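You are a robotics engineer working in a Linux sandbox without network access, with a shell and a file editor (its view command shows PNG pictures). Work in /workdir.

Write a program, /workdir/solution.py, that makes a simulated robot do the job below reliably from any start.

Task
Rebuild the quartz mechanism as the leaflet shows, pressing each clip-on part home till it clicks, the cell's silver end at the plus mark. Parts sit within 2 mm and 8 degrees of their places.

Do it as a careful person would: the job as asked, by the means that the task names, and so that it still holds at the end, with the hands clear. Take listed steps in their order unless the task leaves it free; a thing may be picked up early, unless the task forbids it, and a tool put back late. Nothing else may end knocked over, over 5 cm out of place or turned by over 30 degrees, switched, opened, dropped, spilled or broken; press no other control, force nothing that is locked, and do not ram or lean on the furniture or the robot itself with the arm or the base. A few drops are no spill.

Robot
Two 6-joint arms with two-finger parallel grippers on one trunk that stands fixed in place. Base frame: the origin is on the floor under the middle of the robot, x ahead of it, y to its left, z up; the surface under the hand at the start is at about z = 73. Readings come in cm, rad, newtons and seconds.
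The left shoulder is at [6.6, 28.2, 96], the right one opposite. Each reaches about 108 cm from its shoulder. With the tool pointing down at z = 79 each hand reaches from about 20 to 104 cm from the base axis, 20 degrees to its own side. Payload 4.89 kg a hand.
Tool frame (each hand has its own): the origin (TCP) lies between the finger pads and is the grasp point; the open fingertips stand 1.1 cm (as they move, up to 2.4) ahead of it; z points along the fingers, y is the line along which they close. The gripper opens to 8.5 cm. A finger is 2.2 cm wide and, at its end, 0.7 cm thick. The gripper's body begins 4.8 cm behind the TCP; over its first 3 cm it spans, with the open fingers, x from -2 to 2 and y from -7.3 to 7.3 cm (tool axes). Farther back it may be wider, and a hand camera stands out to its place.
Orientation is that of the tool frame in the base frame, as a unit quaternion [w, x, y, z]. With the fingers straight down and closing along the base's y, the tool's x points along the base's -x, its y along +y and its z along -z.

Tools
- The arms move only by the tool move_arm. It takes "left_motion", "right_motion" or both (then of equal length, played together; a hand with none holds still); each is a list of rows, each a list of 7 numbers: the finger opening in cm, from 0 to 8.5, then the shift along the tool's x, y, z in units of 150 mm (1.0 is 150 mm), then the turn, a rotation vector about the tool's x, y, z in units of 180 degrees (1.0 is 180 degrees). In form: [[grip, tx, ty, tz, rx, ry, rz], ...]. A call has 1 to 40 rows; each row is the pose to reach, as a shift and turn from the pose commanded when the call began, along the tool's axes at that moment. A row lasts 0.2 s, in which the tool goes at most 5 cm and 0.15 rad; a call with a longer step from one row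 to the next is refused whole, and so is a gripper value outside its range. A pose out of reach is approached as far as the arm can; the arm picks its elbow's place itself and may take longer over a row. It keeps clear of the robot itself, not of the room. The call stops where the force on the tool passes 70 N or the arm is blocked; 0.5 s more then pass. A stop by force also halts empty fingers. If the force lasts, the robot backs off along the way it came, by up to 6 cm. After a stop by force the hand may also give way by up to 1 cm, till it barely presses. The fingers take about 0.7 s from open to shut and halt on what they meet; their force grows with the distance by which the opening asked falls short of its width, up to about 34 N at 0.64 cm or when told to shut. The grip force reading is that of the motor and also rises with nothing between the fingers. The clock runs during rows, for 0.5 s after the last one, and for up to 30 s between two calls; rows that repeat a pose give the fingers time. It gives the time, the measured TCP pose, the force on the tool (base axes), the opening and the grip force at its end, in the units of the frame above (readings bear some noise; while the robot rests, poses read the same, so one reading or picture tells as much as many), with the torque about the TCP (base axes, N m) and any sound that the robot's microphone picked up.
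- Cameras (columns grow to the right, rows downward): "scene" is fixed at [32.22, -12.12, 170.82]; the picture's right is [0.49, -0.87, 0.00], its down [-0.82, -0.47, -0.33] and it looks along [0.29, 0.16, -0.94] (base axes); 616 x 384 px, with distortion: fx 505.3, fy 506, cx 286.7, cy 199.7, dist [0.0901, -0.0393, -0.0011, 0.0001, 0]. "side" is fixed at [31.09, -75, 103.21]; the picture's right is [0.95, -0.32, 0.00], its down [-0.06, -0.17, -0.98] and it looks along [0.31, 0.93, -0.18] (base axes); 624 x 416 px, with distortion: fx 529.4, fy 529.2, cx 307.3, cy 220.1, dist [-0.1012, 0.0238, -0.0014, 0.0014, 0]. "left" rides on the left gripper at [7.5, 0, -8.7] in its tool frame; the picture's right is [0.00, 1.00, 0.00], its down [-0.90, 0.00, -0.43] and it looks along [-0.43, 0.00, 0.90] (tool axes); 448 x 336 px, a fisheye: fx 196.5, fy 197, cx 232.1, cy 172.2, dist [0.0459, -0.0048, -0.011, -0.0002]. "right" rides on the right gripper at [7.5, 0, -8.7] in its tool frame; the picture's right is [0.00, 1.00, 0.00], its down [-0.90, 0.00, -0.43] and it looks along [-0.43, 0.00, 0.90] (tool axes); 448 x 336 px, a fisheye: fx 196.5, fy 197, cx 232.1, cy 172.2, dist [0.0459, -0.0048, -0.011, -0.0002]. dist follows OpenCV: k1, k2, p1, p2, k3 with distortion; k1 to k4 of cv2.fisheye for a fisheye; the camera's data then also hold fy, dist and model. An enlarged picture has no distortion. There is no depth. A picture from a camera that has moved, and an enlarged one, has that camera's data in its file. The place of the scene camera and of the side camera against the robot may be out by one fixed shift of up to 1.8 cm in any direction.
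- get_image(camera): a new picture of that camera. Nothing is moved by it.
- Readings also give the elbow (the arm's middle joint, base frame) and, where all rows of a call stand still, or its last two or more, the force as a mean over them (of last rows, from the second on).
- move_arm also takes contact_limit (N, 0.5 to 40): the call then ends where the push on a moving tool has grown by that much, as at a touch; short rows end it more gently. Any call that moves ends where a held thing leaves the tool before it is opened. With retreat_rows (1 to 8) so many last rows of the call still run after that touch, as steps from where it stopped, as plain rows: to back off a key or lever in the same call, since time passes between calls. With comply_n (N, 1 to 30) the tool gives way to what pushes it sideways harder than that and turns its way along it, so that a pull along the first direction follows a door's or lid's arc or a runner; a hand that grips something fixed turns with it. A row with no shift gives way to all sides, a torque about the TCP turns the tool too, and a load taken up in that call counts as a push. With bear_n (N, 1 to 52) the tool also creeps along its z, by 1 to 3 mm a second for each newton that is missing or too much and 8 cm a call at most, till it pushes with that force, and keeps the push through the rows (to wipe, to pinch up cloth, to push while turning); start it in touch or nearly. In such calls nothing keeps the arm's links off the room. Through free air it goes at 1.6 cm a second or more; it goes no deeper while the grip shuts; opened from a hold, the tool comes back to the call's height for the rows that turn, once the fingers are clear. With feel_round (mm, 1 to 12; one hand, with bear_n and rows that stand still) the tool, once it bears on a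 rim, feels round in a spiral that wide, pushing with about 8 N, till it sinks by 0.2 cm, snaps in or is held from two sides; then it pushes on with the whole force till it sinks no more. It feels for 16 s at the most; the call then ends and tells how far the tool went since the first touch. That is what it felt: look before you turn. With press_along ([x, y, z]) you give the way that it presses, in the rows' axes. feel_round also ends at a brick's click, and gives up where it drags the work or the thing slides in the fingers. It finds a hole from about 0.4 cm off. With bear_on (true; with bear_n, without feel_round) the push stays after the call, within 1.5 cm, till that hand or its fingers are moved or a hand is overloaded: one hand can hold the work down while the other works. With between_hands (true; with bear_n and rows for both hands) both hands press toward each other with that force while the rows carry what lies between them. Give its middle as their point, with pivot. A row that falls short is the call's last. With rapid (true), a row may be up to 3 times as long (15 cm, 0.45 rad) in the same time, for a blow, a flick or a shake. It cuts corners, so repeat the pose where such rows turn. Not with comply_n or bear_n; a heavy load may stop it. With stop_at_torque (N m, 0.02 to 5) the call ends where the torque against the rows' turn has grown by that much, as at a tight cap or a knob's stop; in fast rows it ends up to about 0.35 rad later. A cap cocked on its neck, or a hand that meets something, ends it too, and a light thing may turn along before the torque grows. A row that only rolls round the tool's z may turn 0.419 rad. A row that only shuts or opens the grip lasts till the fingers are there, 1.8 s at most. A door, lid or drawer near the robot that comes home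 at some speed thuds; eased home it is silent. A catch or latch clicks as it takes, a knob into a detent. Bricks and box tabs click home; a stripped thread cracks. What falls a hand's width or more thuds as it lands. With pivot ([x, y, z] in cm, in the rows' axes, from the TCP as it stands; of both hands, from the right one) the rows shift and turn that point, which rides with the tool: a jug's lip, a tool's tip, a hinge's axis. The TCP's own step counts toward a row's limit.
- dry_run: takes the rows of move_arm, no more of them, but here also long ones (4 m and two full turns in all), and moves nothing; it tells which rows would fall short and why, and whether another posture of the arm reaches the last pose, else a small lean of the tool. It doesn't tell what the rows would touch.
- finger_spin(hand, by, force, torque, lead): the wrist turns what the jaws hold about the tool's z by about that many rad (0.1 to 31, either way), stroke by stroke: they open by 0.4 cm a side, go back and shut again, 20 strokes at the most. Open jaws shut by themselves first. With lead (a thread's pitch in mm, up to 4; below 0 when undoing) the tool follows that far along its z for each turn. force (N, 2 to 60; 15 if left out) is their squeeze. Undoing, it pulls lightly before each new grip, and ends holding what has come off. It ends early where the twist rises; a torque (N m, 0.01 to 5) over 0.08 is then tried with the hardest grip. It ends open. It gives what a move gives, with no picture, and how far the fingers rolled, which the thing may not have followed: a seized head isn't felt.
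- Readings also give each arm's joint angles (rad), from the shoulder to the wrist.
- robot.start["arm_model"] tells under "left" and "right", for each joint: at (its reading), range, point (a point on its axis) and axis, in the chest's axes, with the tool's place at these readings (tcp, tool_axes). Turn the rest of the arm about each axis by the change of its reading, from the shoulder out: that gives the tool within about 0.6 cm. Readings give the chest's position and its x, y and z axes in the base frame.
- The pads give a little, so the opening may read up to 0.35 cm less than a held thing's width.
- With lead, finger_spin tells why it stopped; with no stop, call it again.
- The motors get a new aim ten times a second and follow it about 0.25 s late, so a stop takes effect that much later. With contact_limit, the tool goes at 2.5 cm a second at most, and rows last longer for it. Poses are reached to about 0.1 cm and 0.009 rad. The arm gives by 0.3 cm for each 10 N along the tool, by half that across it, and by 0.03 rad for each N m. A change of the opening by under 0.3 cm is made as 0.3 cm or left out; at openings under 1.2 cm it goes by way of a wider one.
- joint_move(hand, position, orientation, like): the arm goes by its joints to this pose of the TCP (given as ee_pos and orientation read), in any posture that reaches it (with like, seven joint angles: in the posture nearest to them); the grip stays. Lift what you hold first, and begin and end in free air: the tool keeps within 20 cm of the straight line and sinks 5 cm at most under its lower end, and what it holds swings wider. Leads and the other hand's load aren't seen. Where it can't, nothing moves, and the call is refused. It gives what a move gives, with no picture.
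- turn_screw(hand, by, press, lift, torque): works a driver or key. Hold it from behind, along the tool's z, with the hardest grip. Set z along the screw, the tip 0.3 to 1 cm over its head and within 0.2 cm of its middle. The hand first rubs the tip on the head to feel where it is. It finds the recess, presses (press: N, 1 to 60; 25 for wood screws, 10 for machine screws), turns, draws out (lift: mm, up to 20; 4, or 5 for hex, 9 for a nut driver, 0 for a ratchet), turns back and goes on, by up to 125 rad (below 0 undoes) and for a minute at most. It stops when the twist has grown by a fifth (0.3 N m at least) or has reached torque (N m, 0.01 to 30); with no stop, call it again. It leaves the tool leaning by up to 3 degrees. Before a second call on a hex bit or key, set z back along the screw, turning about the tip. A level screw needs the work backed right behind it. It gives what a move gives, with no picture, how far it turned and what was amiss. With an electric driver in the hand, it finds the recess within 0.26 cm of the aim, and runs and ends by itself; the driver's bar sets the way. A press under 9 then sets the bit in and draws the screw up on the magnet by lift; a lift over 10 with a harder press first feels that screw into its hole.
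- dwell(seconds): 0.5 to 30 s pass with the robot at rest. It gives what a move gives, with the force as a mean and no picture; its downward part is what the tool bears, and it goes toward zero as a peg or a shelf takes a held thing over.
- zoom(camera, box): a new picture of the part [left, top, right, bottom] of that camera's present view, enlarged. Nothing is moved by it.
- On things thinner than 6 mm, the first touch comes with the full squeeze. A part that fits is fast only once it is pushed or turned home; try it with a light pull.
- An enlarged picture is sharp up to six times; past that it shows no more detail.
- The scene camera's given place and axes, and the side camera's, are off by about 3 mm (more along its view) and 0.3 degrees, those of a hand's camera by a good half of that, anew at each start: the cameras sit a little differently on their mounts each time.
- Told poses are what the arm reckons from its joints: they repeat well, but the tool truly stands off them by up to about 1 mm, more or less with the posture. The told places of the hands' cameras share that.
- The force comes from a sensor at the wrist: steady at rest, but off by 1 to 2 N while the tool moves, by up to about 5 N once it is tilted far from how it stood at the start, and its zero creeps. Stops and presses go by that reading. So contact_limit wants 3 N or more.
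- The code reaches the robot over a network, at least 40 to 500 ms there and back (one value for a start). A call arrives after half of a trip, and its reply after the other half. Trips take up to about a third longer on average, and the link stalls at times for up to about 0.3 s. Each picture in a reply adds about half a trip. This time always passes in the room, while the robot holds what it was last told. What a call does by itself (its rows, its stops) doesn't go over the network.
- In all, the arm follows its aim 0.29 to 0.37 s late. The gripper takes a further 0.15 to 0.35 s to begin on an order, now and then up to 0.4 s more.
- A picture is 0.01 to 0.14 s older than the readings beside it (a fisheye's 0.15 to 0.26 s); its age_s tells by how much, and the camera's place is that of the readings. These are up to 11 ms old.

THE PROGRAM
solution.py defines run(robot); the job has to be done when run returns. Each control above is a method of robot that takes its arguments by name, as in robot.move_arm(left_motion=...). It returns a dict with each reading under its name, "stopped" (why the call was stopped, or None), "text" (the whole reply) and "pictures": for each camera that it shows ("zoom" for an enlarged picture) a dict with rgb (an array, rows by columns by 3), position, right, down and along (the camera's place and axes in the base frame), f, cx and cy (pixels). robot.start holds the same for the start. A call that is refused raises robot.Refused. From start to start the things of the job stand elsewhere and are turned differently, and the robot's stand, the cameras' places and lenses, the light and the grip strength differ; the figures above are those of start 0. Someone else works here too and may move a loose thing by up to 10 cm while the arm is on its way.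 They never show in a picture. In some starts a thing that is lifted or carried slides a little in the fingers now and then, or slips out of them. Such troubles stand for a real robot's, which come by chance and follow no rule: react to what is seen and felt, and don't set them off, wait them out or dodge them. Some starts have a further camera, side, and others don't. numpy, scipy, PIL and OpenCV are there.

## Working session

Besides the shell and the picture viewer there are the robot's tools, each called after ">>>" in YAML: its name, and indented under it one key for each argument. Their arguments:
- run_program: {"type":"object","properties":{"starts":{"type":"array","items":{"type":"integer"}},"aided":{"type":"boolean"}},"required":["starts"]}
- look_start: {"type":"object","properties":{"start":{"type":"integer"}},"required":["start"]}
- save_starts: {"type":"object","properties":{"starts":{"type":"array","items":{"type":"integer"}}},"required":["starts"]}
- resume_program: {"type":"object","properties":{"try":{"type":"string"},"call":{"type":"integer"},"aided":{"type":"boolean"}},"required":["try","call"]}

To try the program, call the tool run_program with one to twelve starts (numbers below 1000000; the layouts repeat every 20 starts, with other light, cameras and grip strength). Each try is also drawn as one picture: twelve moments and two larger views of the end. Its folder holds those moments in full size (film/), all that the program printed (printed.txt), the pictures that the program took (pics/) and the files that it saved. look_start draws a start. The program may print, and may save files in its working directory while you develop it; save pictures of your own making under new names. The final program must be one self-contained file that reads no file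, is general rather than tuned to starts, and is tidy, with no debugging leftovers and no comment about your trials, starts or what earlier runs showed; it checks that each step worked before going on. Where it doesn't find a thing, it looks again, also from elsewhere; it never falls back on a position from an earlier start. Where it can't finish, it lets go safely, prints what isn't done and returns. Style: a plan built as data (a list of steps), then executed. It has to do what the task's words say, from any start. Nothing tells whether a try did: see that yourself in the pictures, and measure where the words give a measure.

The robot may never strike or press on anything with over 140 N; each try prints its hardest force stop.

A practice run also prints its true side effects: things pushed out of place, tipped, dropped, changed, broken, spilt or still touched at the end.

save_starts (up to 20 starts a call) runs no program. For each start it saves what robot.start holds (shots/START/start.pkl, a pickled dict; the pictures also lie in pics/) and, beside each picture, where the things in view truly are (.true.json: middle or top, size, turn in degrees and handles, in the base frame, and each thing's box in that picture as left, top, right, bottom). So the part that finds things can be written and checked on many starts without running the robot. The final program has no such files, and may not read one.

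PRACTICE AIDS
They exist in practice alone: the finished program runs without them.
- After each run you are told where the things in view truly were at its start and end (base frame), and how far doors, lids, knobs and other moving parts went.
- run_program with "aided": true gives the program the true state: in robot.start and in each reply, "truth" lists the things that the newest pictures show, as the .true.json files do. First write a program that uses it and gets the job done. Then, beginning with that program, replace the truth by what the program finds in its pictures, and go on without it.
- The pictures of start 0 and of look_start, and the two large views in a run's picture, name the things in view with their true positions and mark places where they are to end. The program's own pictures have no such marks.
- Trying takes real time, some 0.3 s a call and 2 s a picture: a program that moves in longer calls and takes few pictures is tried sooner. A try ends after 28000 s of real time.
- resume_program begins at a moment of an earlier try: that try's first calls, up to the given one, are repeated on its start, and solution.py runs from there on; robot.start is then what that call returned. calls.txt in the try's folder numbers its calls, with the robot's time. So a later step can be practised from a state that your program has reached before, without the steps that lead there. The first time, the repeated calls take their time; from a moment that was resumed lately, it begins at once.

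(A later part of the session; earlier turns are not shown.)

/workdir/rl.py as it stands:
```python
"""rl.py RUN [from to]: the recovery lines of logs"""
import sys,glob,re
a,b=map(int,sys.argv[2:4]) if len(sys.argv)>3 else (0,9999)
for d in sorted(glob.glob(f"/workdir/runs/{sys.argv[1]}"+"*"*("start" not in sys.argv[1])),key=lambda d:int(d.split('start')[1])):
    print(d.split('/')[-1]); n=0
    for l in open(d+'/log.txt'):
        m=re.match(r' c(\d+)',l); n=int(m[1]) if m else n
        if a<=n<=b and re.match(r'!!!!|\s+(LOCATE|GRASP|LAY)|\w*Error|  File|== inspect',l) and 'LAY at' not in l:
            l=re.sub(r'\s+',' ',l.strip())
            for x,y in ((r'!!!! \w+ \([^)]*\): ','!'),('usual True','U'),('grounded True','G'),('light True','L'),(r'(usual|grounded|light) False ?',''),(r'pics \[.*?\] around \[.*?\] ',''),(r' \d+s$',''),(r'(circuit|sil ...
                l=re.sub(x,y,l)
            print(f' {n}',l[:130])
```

>>> run_program:
  starts: [3,5,9,15,18]
  aided: true

```text
start 3: the program ran to its end; ended at 2442 s after 876 calls; force stops 0; side effects: none; picture: runs/052_start3/film.png
truly, at the start (base frame, cm): stator plate middle [71.8, -19.5, 75.0], turned -101.0 degrees; copper coil middle [67.4, -8.4, 75.5], turned -101.0 degrees; rotor middle [53.1, 20.8, 73.9], turned 33.0 degrees; white gear middle [74.7, 2.7, 73.8], turned -53.0 degrees; yellow gear middle [68.2, 26.7, 73.7], turned 118.0 degrees; blue gear middle [62.4, 28.8, 75.5], turned -90.0 degrees; red gear middle [62.4, 17.8, 75.4], turned -90.0 degrees; green gear middle [56.8, 23.3, 75.4], turned -90.0 degrees; circuit card middle [66.2, -13.4, 74.9], turned -101.0 degrees; bridge plate middle [72.8, -11.8, 75.0], turned -101.0 degrees; gold contact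 middle [65.4, -19.0, 74.9], turned -101.0 degrees; silver contact middle [64.6, -23.2, 74.9], turned -101.0 degrees; smoky cover middle [47.7, -10.4, 74.1], turned 177.0 degrees; setting wheel middle [44.5, 9.7, 73.6], turned -17.0 degrees; hanger plate middle [70.6, -24.4, 75.0], turned -101.0 degrees; red cell middle [61.9, -27.5, 74.3], turned 91.0 degrees
truly, at the end (base frame, cm): stator plate middle [62.6, 6.0, 74.6], turned -91.0 degrees; copper coil middle [62.6, 6.7, 75.2], turned -91.0 degrees; rotor middle [61.6, 5.5, 75.4], turned 46.0 degrees; white gear middle [62.8, 4.4, 75.6], turned -108.0 degrees; yellow gear middle [61.8, 3.1, 75.7], turned 150.0 degrees; blue gear middle [62.8, 1.8, 75.8], turned -60.0 degrees; red gear middle [61.5, 0.5, 75.9], turned -40.0 degrees; green gear middle [63.7, -0.1, 75.9], turned -146.0 degrees; circuit card middle [72.1, 0.3, 73.2], turned 62.0 degrees; bridge plate middle [62.0, 2.2, 76.6], turned -91.0 degrees; gold contact middle [74.6, -22.1, 73.8], turned -11.0 degrees; silver contact middle [73.9, 2.6, 73.9], turned -90.0 degrees; smoky cover middle [47.7, -10.4, 74.1], turned 177.0 degrees; setting wheel middle [44.5, 9.7, 73.6], turned -17.0 degrees; hanger plate middle [70.6, -24.4, 75.0], turned -101.0 degrees; red cell middle [61.7, -27.5, 74.2], turned 92.0 degrees
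GAVE UP circuit card
GAVE UP silver contact
GAVE UP gold contact
sim time 2442.0 cpu 963

start 5: the program ran to its end; ended at 2362 s after 1003 calls; force stops 0; side effects: none; picture: runs/052_start5/film.png
truly, at the start (base frame, cm): stator plate middle [77.6, -17.0, 75.0], turned -93.0 degrees; copper coil middle [71.7, -6.5, 75.5], turned -93.0 degrees; rotor middle [78.2, 23.6, 73.9], turned 102.0 degrees; white gear middle [67.1, -1.0, 73.8], turned -62.0 degrees; yellow gear middle [72.3, 34.1, 74.7], turned 178.0 degrees; blue gear middle [68.9, 38.7, 75.5], turned -76.0 degrees; red gear middle [71.6, 28.0, 75.4], turned -76.0 degrees; green gear middle [64.8, 32.0, 75.4], turned -76.0 degrees; circuit card middle [71.2, -11.7, 74.9], turned -93.0 degrees; bridge plate middle [77.5, -9.2, 75.0], turned -93.0 degrees; gold contact middle [71.1, -17.4, 74.9], turned -93.0 degrees; silver contact middle [70.9, -21.6, 74.9], turned -93.0 degrees; smoky cover middle [58.6, 12.7, 74.1], turned 137.0 degrees; setting wheel middle [59.0, 3.8, 73.6], turned 108.0 degrees; hanger plate middle [77.0, -22.0, 75.0], turned -93.0 degrees; red cell middle [64.0, -14.7, 74.7], turned 11.0 degrees
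truly, at the end (base frame, cm): stator plate middle [72.5, 10.9, 74.6], turned -90.0 degrees; copper coil middle [72.5, 11.6, 75.2], turned -91.0 degrees; rotor middle [71.5, 10.4, 75.4], turned -23.0 degrees; white gear middle [72.7, 9.4, 75.6], turned -65.0 degrees; yellow gear middle [71.7, 8.0, 75.7], turned -150.0 degrees; blue gear middle [72.8, 6.8, 75.8], turned -56.0 degrees; red gear middle [71.5, 5.4, 75.9], turned -44.0 degrees; green gear middle [73.7, 4.8, 75.9], turned -142.0 degrees; circuit card middle [74.5, 8.4, 75.5], turned -90.0 degrees; bridge plate middle [72.0, 7.1, 76.6], turned -90.0 degrees; gold contact middle [77.4, 5.1, 75.4], turned -90.0 degrees; silver contact middle [64.0, -6.6, 73.8], turned -3.0 degrees; smoky cover middle [72.2, 7.7, 76.0], turned -90.0 degrees; setting wheel middle [73.7, 4.8, 77.7], turned -99.0 degrees; hanger plate middle [80.4, 7.7, 74.6], turned -90.0 degrees; red cell middle [77.4, 7.7, 75.8], turned -90.0 degrees
GAVE UP silver contact
sim time 2362.2 cpu 576

start 9: the program ran to its end; ended at 2173 s after 909 calls; force stops 0; side effects: none; picture: runs/052_start9/film.png
truly, at the start (base frame, cm): stator plate middle [56.8, -10.9, 75.0], turned -88.0 degrees; copper coil middle [50.0, -1.0, 75.5], turned -88.0 degrees; rotor middle [63.7, 17.3, 73.9], turned -75.0 degrees; white gear middle [39.3, 4.4, 73.8], turned 105.0 degrees; yellow gear middle [65.7, 23.5, 73.7], turned -74.0 degrees; blue gear middle [64.4, 37.3, 75.5], turned -103.0 degrees; red gear middle [61.8, 26.6, 75.4], turned -103.0 degrees; green gear middle [57.6, 33.2, 75.4], turned -103.0 degrees; circuit card middle [50.0, -6.2, 74.9], turned -88.0 degrees; bridge plate middle [56.0, -3.2, 75.0], turned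 -88.0 degrees; gold contact middle [50.4, -11.8, 74.9], turned -88.0 degrees; silver contact middle [50.5, -16.1, 74.9], turned -88.0 degrees; smoky cover middle [39.6, 18.6, 74.1], turned 20.0 degrees; setting wheel middle [42.9, -1.6, 74.6], turned -52.0 degrees; hanger plate middle [56.6, -15.9, 75.0], turned -88.0 degrees; red cell middle [43.8, 9.0, 73.7], turned -173.0 degrees
truly, at the end (base frame, cm): stator plate middle [52.5, 15.9, 74.6], turned -90.0 degrees; copper coil middle [52.5, 16.6, 75.2], turned -90.0 degrees; rotor middle [51.5, 15.4, 75.4], turned 149.0 degrees; white gear middle [52.7, 14.4, 75.6], turned 163.0 degrees; yellow gear middle [51.7, 13.0, 75.7], turned -29.0 degrees; blue gear middle [52.8, 11.7, 75.8], turned -83.0 degrees; red gear middle [51.5, 10.4, 75.9], turned -77.0 degrees; green gear middle [53.7, 9.8, 75.9], turned 178.0 degrees; circuit card middle [54.5, 13.4, 75.5], turned -90.0 degrees; bridge plate middle [52.0, 12.1, 76.6], turned -90.0 degrees; gold contact middle [57.4, 10.1, 75.4], turned -90.0 degrees; silver contact middle [42.9, 2.6, 73.1], turned -37.0 degrees; smoky cover middle [52.2, 12.7, 76.0], turned -90.0 degrees; setting wheel middle [53.7, 9.8, 77.7], turned -9.0 degrees; hanger plate middle [60.4, 12.7, 74.6], turned -90.0 degrees; red cell middle [57.4, 12.7, 75.8], turned -90.0 degrees
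GAVE UP silver contact
sim time 2173.2 cpu 542

start 15: the program ran to its end; ended at 2430 s after 989 calls; force stops 1, the hardest at 70 N; side effects: none; picture: runs/052_start15/film.png
truly, at the start (base frame, cm): stator plate middle [60.1, -20.8, 75.0], turned -88.0 degrees; copper coil middle [53.3, -10.9, 75.5], turned -88.0 degrees; rotor middle [41.8, -1.7, 73.9], turned 161.0 degrees; white gear middle [36.3, 4.7, 75.7], turned -86.0 degrees; yellow gear middle [37.2, 28.8, 73.7], turned 81.0 degrees; blue gear middle [58.5, 28.0, 75.5], turned -116.0 degrees; red gear middle [53.7, 18.1, 75.4], turned -116.0 degrees; green gear middle [51.1, 25.5, 75.4], turned -116.0 degrees; circuit card middle [53.3, -16.1, 74.9], turned -88.0 degrees; bridge plate middle [59.4, -13.1, 75.0], turned -88.0 degrees; gold contact middle [53.7, -21.7, 74.9], turned -88.0 degrees; silver contact middle [53.8, -26.0, 74.9], turned -88.0 degrees; smoky cover middle [39.6, 9.1, 74.1], turned 97.0 degrees; setting wheel middle [51.3, -31.9, 73.6], turned 78.0 degrees; hanger plate middle [59.9, -25.9, 75.0], turned -88.0 degrees; red cell middle [49.0, -23.8, 74.7], turned 59.0 degrees
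truly, at the end (base frame, cm): stator plate middle [51.5, 4.7, 74.9], turned 167.0 degrees; copper coil middle [52.4, 7.0, 75.4], turned -78.0 degrees; rotor middle [51.5, 5.5, 75.5], turned 10.0 degrees; white gear middle [52.7, 4.5, 75.9], turned -60.0 degrees; yellow gear middle [51.7, 3.0, 76.0], turned 73.0 degrees; blue gear middle [52.8, 1.8, 75.9], turned -88.0 degrees; red gear middle [51.5, 0.5, 75.9], turned -82.0 degrees; green gear middle [53.7, -0.1, 75.9], turned 174.0 degrees; circuit card middle [38.7, -6.6, 73.2], turned -179.0 degrees; bridge plate middle [52.0, 2.2, 76.8], turned -91.0 degrees; gold contact middle [53.7, -21.7, 74.9], turned -88.0 degrees; silver contact middle [57.4, 5.4, 75.4], turned -90.0 degrees; smoky cover middle [38.0, 9.5, 74.1], turned 86.0 degrees; setting wheel middle [51.3, -31.9, 73.6], turned 78.0 degrees; hanger plate middle [59.9, -25.9, 75.0], turned -88.0 degrees; red cell middle [49.2, -23.9, 74.7], turned 59.0 degrees
GAVE UP stator plate
GAVE UP circuit card
GAVE UP white gear
GAVE UP bridge plate
sim time 2429.4 cpu 584

start 18: the program ran to its end; ended at 2490 s after 868 calls; force stops 0; side effects: none; picture: runs/052_start18/film.png
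truly, at the start (base frame, cm): stator plate middle [72.9, -22.8, 75.0], turned -88.0 degrees; copper coil middle [66.1, -12.8, 75.5], turned -88.0 degrees; rotor middle [81.9, -4.4, 73.9], turned -144.0 degrees; white gear middle [57.2, 16.1, 73.8], turned 23.0 degrees; yellow gear middle [79.7, 15.2, 73.7], turned 143.0 degrees; blue gear middle [75.6, 33.3, 75.5], turned -92.0 degrees; red gear middle [75.2, 22.3, 75.4], turned -92.0 degrees; green gear middle [69.8, 28.0, 75.4], turned -92.0 degrees; circuit card middle [66.1, -18.0, 74.9], turned -88.0 degrees; bridge plate middle [72.1, -15.1, 75.0], turned -88.0 degrees; gold contact middle [66.5, -23.7, 74.9], turned -88.0 degrees; silver contact middle [66.6, -27.9, 74.9], turned -88.0 degrees; smoky cover middle [58.3, 1.9, 74.1], turned -129.0 degrees; setting wheel middle [83.6, -17.3, 73.6], turned 155.0 degrees; hanger plate middle [72.7, -27.8, 75.0], turned -88.0 degrees; red cell middle [54.4, -10.6, 73.7], turned 54.0 degrees
truly, at the end (base frame, cm): stator plate middle [72.6, 6.0, 74.6], turned -90.0 degrees; copper coil middle [72.8, 6.6, 75.8], turned -91.0 degrees; rotor middle [70.9, 7.2, 75.1], turned -104.0 degrees; white gear middle [72.8, 4.5, 75.6], turned -60.0 degrees; yellow gear middle [71.8, 3.1, 75.7], turned -166.0 degrees; blue gear middle [72.9, 1.8, 75.8], turned -63.0 degrees; red gear middle [71.5, 0.5, 75.9], turned 96.0 degrees; green gear middle [73.8, -0.1, 75.9], turned -163.0 degrees; circuit card middle [74.6, 3.5, 75.5], turned -90.0 degrees; bridge plate middle [72.0, 2.2, 76.6], turned -90.0 degrees; gold contact middle [77.4, 0.1, 75.4], turned -90.0 degrees; silver contact middle [75.1, -10.3, 73.9], turned 91.0 degrees; smoky cover middle [58.4, 1.9, 74.1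], turned -129.0 degrees; setting wheel middle [83.6, -17.3, 73.6], turned 155.0 degrees; hanger plate middle [72.7, -27.9, 75.0], turned -88.0 degrees; red cell middle [54.4, -10.6, 73.7], turned 54.0 degrees
GAVE UP rotor
GAVE UP silver contact
sim time 2489.3 cpu 697
```

```bash
cd /workdir && F='LAY board|== inspect'; python3 rl.py 052_start15 0 330 | cut -c1-150 | grep -v -E "$F" | head -50
```

```text
052_start15
 43 !stopped in row 9 (right hand): the held thing left the tool
 52 LOC sup 0.84 at [51.3 4.5 74.9] tilt 153 TRUE ([51.4 4.5 75.0] 154)
 52 GR None
 52 GR push 0 []
 52 !there is no room to take the 
 61 LOC sup 0.76 at [51.3 4.5 74.9] tilt 154 TRUE ([51.4 4.5 75.0] 154)
 61 GR None
 61 GR push 0 []
 61 !there is no room to take the 
 70 LOC sup 0.85 at [51.3 4.5 74.9] tilt 154 TRUE ([51.4 4.5 75.0] 154)
 70 GR m1.45 w 2.42 op 3.32 G h -85 p29 r20 lay 1.73
 77 !missed the 
 86 LOC sup 0.82 at [51.4 4.7 75.1] tilt 155 TRUE ([51.5 4.7 75.1] 154)
 86 GR None
 86 GR push 0 []
 86 !there is no room to take the 
 88 !!!! GAVE UP 
 102 !DROPPED
 110 LOC rotor sup 0.74 at [41.6 -0.7 73.9] tilt 0 TRUE ([41.7 -0.9 73.9] 0)
 110 GR rotor m3.33 w 0.56 op 1.46 U h 15 p-0 r0 lay 0.50
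 129 !the rotor is not in its seat
 139 LOC rotor sup 0.76 at [51.5 5.5 76.1] tilt 3 TRUE ([51.6 5.5 76.2] 3)
 139 GR rotor m3.23 w 0.56 op 1.46 U h -177 p12 r2 lay 0.54
 192 !DROPPED
 200 LOC sup 0.88 at [49.0 -10.8 74.3] tilt 108 TRUE ([49.1 -10.9 74.4] 108)
 200 GR m3.01 w 3.80 op 4.70 h -19 p0 r1 lay 0.79
 208 LAY cost 0.79 p-0 r0 tilt 108 drop -0.00
 209 !stopped in row 12 (right hand): the held thing left the tool
 218 LOC sup 0.97 at [52.1 -15.6 74.4] tilt 114 TRUE ([52.2 -15.7 74.4] 113)
 218 GR m2.82 w 3.80 op 4.70 h -171 p-6 r-1 lay 0.80
 226 LAY cost 0.79 p-30 r0 tilt 90 drop 0.14
 227 !stopped in row 21 (right hand): the held thing left the tool
 236 LOC sup 0.96 at [37.6 -5.6 73.2] tilt 90 TRUE ([37.8 -5.7 73.2] 90)
 236 GR m1.24 w 3.80 op 4.30 G L h -124 p-42 r0 lay 0.76
 246 GR left_behind False [([37.7 -5.8 75.4] 90)]
 246 LAY cost 0.78 p-30 r0 tilt 102 drop -0.00
 259 LOC sup 0.96 at [38.7 -6.4 73.1] tilt 90 TRUE ([38.7 -6.5 73.2] 90)
 259 GR m1.19 w 3.80 op 4.30 G L h 90 p-42 r-0 lay 0.34
 270 GR left_behind False [([38.7 -6.5 75.3] 89)]
 270 LAY cost 0.27 PROP p36 r0 tilt 12 drop 0.07
 285 LOC sup 0.93 at [44.6 -14.6 73.1] tilt 90 TRUE ([44.6 -14.7 73.2] 90)
 285 GR m1.23 w 3.80 op 4.30 G L h -177 p-42 r0 lay 0.76
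 295 GR left_behind False [([44.6 -14.7 75.4] 90)]
 295 LAY cost 0.78 p-30 r0 tilt 78 drop -0.00
 308 LOC sup 0.97 at [38.7 -6.5 73.1] tilt 90 TRUE ([38.7 -6.6 73.2] 90)
 308 GR m1.21 w 3.80 op 4.30 G L h -90 p-42 r0 lay 0.35
 318 GR left_behind False [([38.7 -6.7 75.4] 90)]
 318 LAY cost 0.29 PROP p36 r0 tilt 12 drop 0.09
```

```bash
cd /workdir && F='LAY board|== inspect'; python3 rl.py 052_start3 | cut -c1-120 | grep -v -E "$F" | sed -n 5,100p
```

```text
 84 !DROPPED
 92 LOC rotor sup 0.87 at [64.3 10.5 73.9] tilt 0 TRUE ([64.3 10.6 73.9] 0)
 92 GR rotor m3.30 w 0.56 op 1.46 U h -98 p-10 r0 lay 0.54
 148 !DROPPED
 156 LOC sup 0.91 at [56.2 0.0 73.0] tilt 90 TRUE ([56.2 0.0 73.2] 90)
 156 GR None
 156 GR push 56 (array([56.1 -0.2 75.7]) -90 0 array([-2. 0. 0.]))
 156 GR m1.20 w 3.80 op 4.30 G L h -93 p-42 r0 lay 0.35
 172 LOC sup 0.96 at [54.1 0.0 73.1] tilt 90 TRUE ([54.2 0.0 73.2] 90)
 172 GR m1.21 w 3.80 op 4.30 G L h -92 p-42 r-0 lay 0.35
 182 GR left_behind False [([54.2 -0.1 75.4] 90)]
 182 LAY cost 0.29 PROP p36 r0 tilt 12 drop 0.09
 197 LOC sup 0.89 at [56.1 -20.0 73.1] tilt 90 TRUE ([56.2 -20.0 73.2] 90)
 197 GR m1.27 w 3.80 op 4.30 G L h 171 p-42 r-0 lay 0.76
 207 GR left_behind False [([56.1 -20.0 75.4] 90)]
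 207 LAY cost 0.78 p-30 r0 tilt 78 drop 0.00
 220 LOC sup 0.94 at [50.1 0.6 73.0] tilt 90 TRUE ([50.2 0.7 73.2] 90)
 220 GR m1.19 w 3.80 op 4.30 G L h 90 p-42 r-0 lay 0.34
 230 GR left_behind False [([50.2 0.8 75.4] 90)]
 230 LAY cost 0.30 PROP p36 r0 tilt 12 drop 0.09
 245 LOC sup 0.84 at [69.5 -28.1 73.0] tilt 90 TRUE ([69.6 -28.1 73.2] 90)
 245 GR m1.19 w 3.80 op 4.30 G L h 80 p-42 r-0 lay 0.76
 256 GR left_behind False [([69.5 -28.1 75.3] 90)]
 256 LAY cost 0.78 p-36 r0 tilt 96 drop 0.03
 270 LOC sup 0.94 at [50.1 0.6 73.0] tilt 90 TRUE ([50.1 0.7 73.2] 90)
 270 GR m1.22 w 3.80 op 4.30 G L h 90 p-42 r-0 lay 0.36
 280 GR left_behind False [([50.1 0.7 75.5] 90)]
 280 LAY cost 0.38 PROP p36 r0 tilt 12 drop 0.15
 295 LOC sup 0.81 at [71.7 -5.7 73.1] tilt 90 TRUE ([71.8 -5.8 73.2] 90)
 295 GR None
 295 GR push 32 (array([71.8 -5.6 75.7]) 45 0 array([2.3 2.3 0.]))
 295 GR m1.19 w 3.80 op 4.30 G L h 80 p-42 r0 lay 0.34
 305 !the does not come to lie so that it can be fitted
 314 LOC sup 0.88 at [73.9 -3.5 73.0] tilt 90 TRUE ([73.9 -3.5 73.2] 90)
 314 GR m1.20 w 3.80 op 4.30 G L h 80 p-42 r-0 lay 0.35
 326 GR left_behind False [([73.9 -3.5 75.3] 90)]
 326 LAY cost 0.26 PROP p36 r0 tilt 12 drop 0.06
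 334 !TOO LONG
 335 !!!! GAVE UP 
 462 !DROPPED
 470 LOC sup 0.78 at [61.7 11.5 74.2] tilt 29 TRUE ([61.8 11.6 74.3] 29)
 470 GR None
 470 GR push 34 (array([64.8 12.8 75.5]) -75 0 array([-4.5 -1.2 0.]))
 470 GR m3.19 w 7.60 op 8.50 U h -178 p-19 r1 lay 0.65
 484 LOC sup 0.92 at [57.5 10.2 73.4] tilt 6 TRUE ([57.6 10.2 73.5] 6)
 484 GR m2.38 w 3.35 op 4.25 G h -67 p-29 r3 lay 0.23
 493 LAY cost 0.43 PROP p-18 r0 tilt 6 drop 0.00
 494 !stopped in row 8 (right hand): the held thing left the tool
 503 LOC sup 0.9 at [65.6 -12.2 74.7] tilt 0 TRUE ([65.7 -12.2 74.8] 2)
 503 GR m2.42 w 3.35 op 4.25 G h -60 p-24 r0 lay 0.23
 512 LAY cost 0.43 PROP p-18 r0 tilt 6 drop 0.00
 526 LOC sup 0.88 at [72.8 -11.7 74.9] tilt 0 TRUE ([72.9 -11.7 75.0] 0)
 526 GR m3.30 w 7.60 op 8.50 U h 169 p-10 r0 lay 0.80
 575 !DROPPED
 583 LOC sup 0.54 at [72.7 1.4 72.8] tilt 100 TRUE ([73.9 2.6 73.9] 180)
 589 LOC sup 0.51 at [59.0 7.3 74.0] tilt 93 TRUE ([73.9 2.6 73.9] 180)
 595 LOC sup 0.53 at [62.2 6.6 75.8] tilt 76 TRUE ([73.9 2.6 73.9] 180)
 601 LOC sup 0.08 at [38.5 -5.7 75.0] tilt 90 TRUE ([73.9 2.6 73.9] 180)
 607 LOC sup 0.62 at [68.4 6.0 75.2] tilt 94 TRUE ([73.9 2.6 73.9] 180)
 607 GR None
 607 GR push 0 []
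 607 !there is no room to take the 
 616 LOC sup 0.58 at [72.4 1.5 73.0] tilt 84 TRUE ([73.9 2.6 73.9] 180)
 622 LOC sup 0.6 at [62.7 6.7 75.4] tilt 112 TRUE ([73.9 2.6 73.9] 180)
 622 GR None
 622 GR push 0 []
 622 !there is no room to take the 
 631 LOC sup 0.56 at [72.4 1.5 73.0] tilt 84 TRUE ([73.9 2.6 73.9] 180)
 637 LOC sup 0.58 at [62.8 6.7 75.4] tilt 68 TRUE ([73.9 2.6 73.9] 180)
 643 LOC sup 0.08 at [36.8 -6.1 77.2] tilt 90 TRUE ([73.9 2.6 73.9] 180)
 649 LOC sup 0.6 at [58.5 8.5 73.7] tilt 65 TRUE ([73.9 2.6 73.9] 180)
 655 LOC sup 0.58 at [63.3 6.8 74.7] tilt 109 TRUE ([73.9 2.6 73.9] 180)
 655 GR None
 655 GR push 0 []
 655 !there is no room to take the 
 664 LOC sup 0.54 at [72.4 1.5 73.0] tilt 84 TRUE ([73.9 2.6 73.9] 180)
 670 LOC sup 0.54 at [59.0 7.4 73.7] tilt 84 TRUE ([73.9 2.6 73.9] 180)
 676 LOC sup 0.51 at [62.2 6.7 75.7] tilt 69 TRUE ([73.9 2.6 73.9] 180)
 682 LOC sup 0.46 at [41.7 -8.9 74.6] tilt 40 TRUE ([73.9 2.6 73.9] 180)
 688 LOC sup 0.56 at [62.2 6.7 75.7] tilt 80 TRUE ([73.9 2.6 73.9] 180)
 688 GR None
 688 GR push 0 []
 688 !there is no room to take the 
 690 !!!! GAVE UP 
 701 !DROPPED
 709 LOC sup 0.76 at [65.8 -17.2 74.0] tilt 84 TRUE ([65.9 -17.3 74.1] 85)
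 709 GR m1.53 w 1.20 op 1.70 G L h -102 p-48 r0 lay 0.15
 719 GR left_behind False [([65.8 -17.4 76.3] 87)]
 719 LAY cost 0.15 PROP p24 r0 tilt 12 drop 0.00
 734 LOC sup 0.82 at [56.3 -19.0 73.0] tilt 90 TRUE ([56.4 -19.0 73.1] 90)
 734 GR m1.11 w 1.20 op 1.70 G L h -11 p-42 r0 lay 0.19
 745 !stopped in row 3 (right hand): the held thing left the tool
 754 LOC sup 0.89 at [56.5 -18.7 72.9] tilt 90 TRUE ([56.5 -18.8 73.1] 90)
 754 GR None
 754 GR push 49 (array([56.  -18.7 75.6]) -105 0 array([-1.9 0.5 0.]))
 754 GR m1.11 w 1.20 op 1.70 G L h -23 p-42 r-0 lay 0.19
```

```bash
cd /workdir; ls; wc -l src/*; ls runs | tail -20
```

```text
base.py
brief.py
build.py
crop.py
d1.py
d2.py
d3.py
d4.py
d5.py
d6.py
d7.py
d8.py
dev
drops.py
ed.py
ev.py
ev0.pkl
ev0.txt
ev0x.pkl
ev1.pkl
ev1.txt
ev1x.pkl
evp.py
evs.pkl
evs.py
fin.py
fin0.pkl
fin0.txt
fin1.pkl
fin1.txt
gp.py
housing.pkl
housing2.pkl
l1.py
lib.py
loc.py
locs.pkl
m1.py
m10.py
m11.py
m12.py
m13.py
m14.py
m15.py
m16.py
m17.py
m18.py
m19.py
m2.py
m20.py
m21.py
m22.py
m23.py
m24.py
m25.py
m3.py
m30.py
m31.py
m32.py
m33.py
m34.py
m35.py
m36.py
m37.py
m4.py
m5.py
m6.py
m7.py
m8.py
m9.py
meas.py
off.py
p50.py
p51.py
p52.py
p53.py
pics
pl.py
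pl0.txt
pl1.txt
pl2.py
r1.py
r10.txt
r11.txt
r1_0.pkl
r1_1.pkl
r2.py
r3.py
r4.py
r5.py
r6.py
r7.py
r8.py
rl.py
rp.py
runs
shots
show.py
sm.py
solution.py
src
src_032
src_038
src_041
src_042
src_049
src_052
st1.py
start0
sv.py
sv0.txt
sv1.txt
t1.py
t10.py
t2.py
t3.py
t4.py
t5.py
t6.py
t7.pkl
t7.py
t8.py
t9.py
tri.py
util.py
v
   223 src/a_geometry.py
   228 src/b_models.py
   172 src/c_fitting.py
   180 src/d_hand.py
    58 src/e_parts.py
   166 src/f_finding.py
   349 src/g_seeing.py
   206 src/h_grasping.py
    15 src/head.py
   536 src/i_work.py
    43 src/k_plan.py
  2176 total
045_start7
046_start75
047_start75
048_start75
049_start0
049_start2
049_start4
049_start6
049_start7
050_start6
051_start1
051_start10
051_start14
051_start16
051_start8
052_start15
052_start18
052_start3
052_start5
052_start9
```

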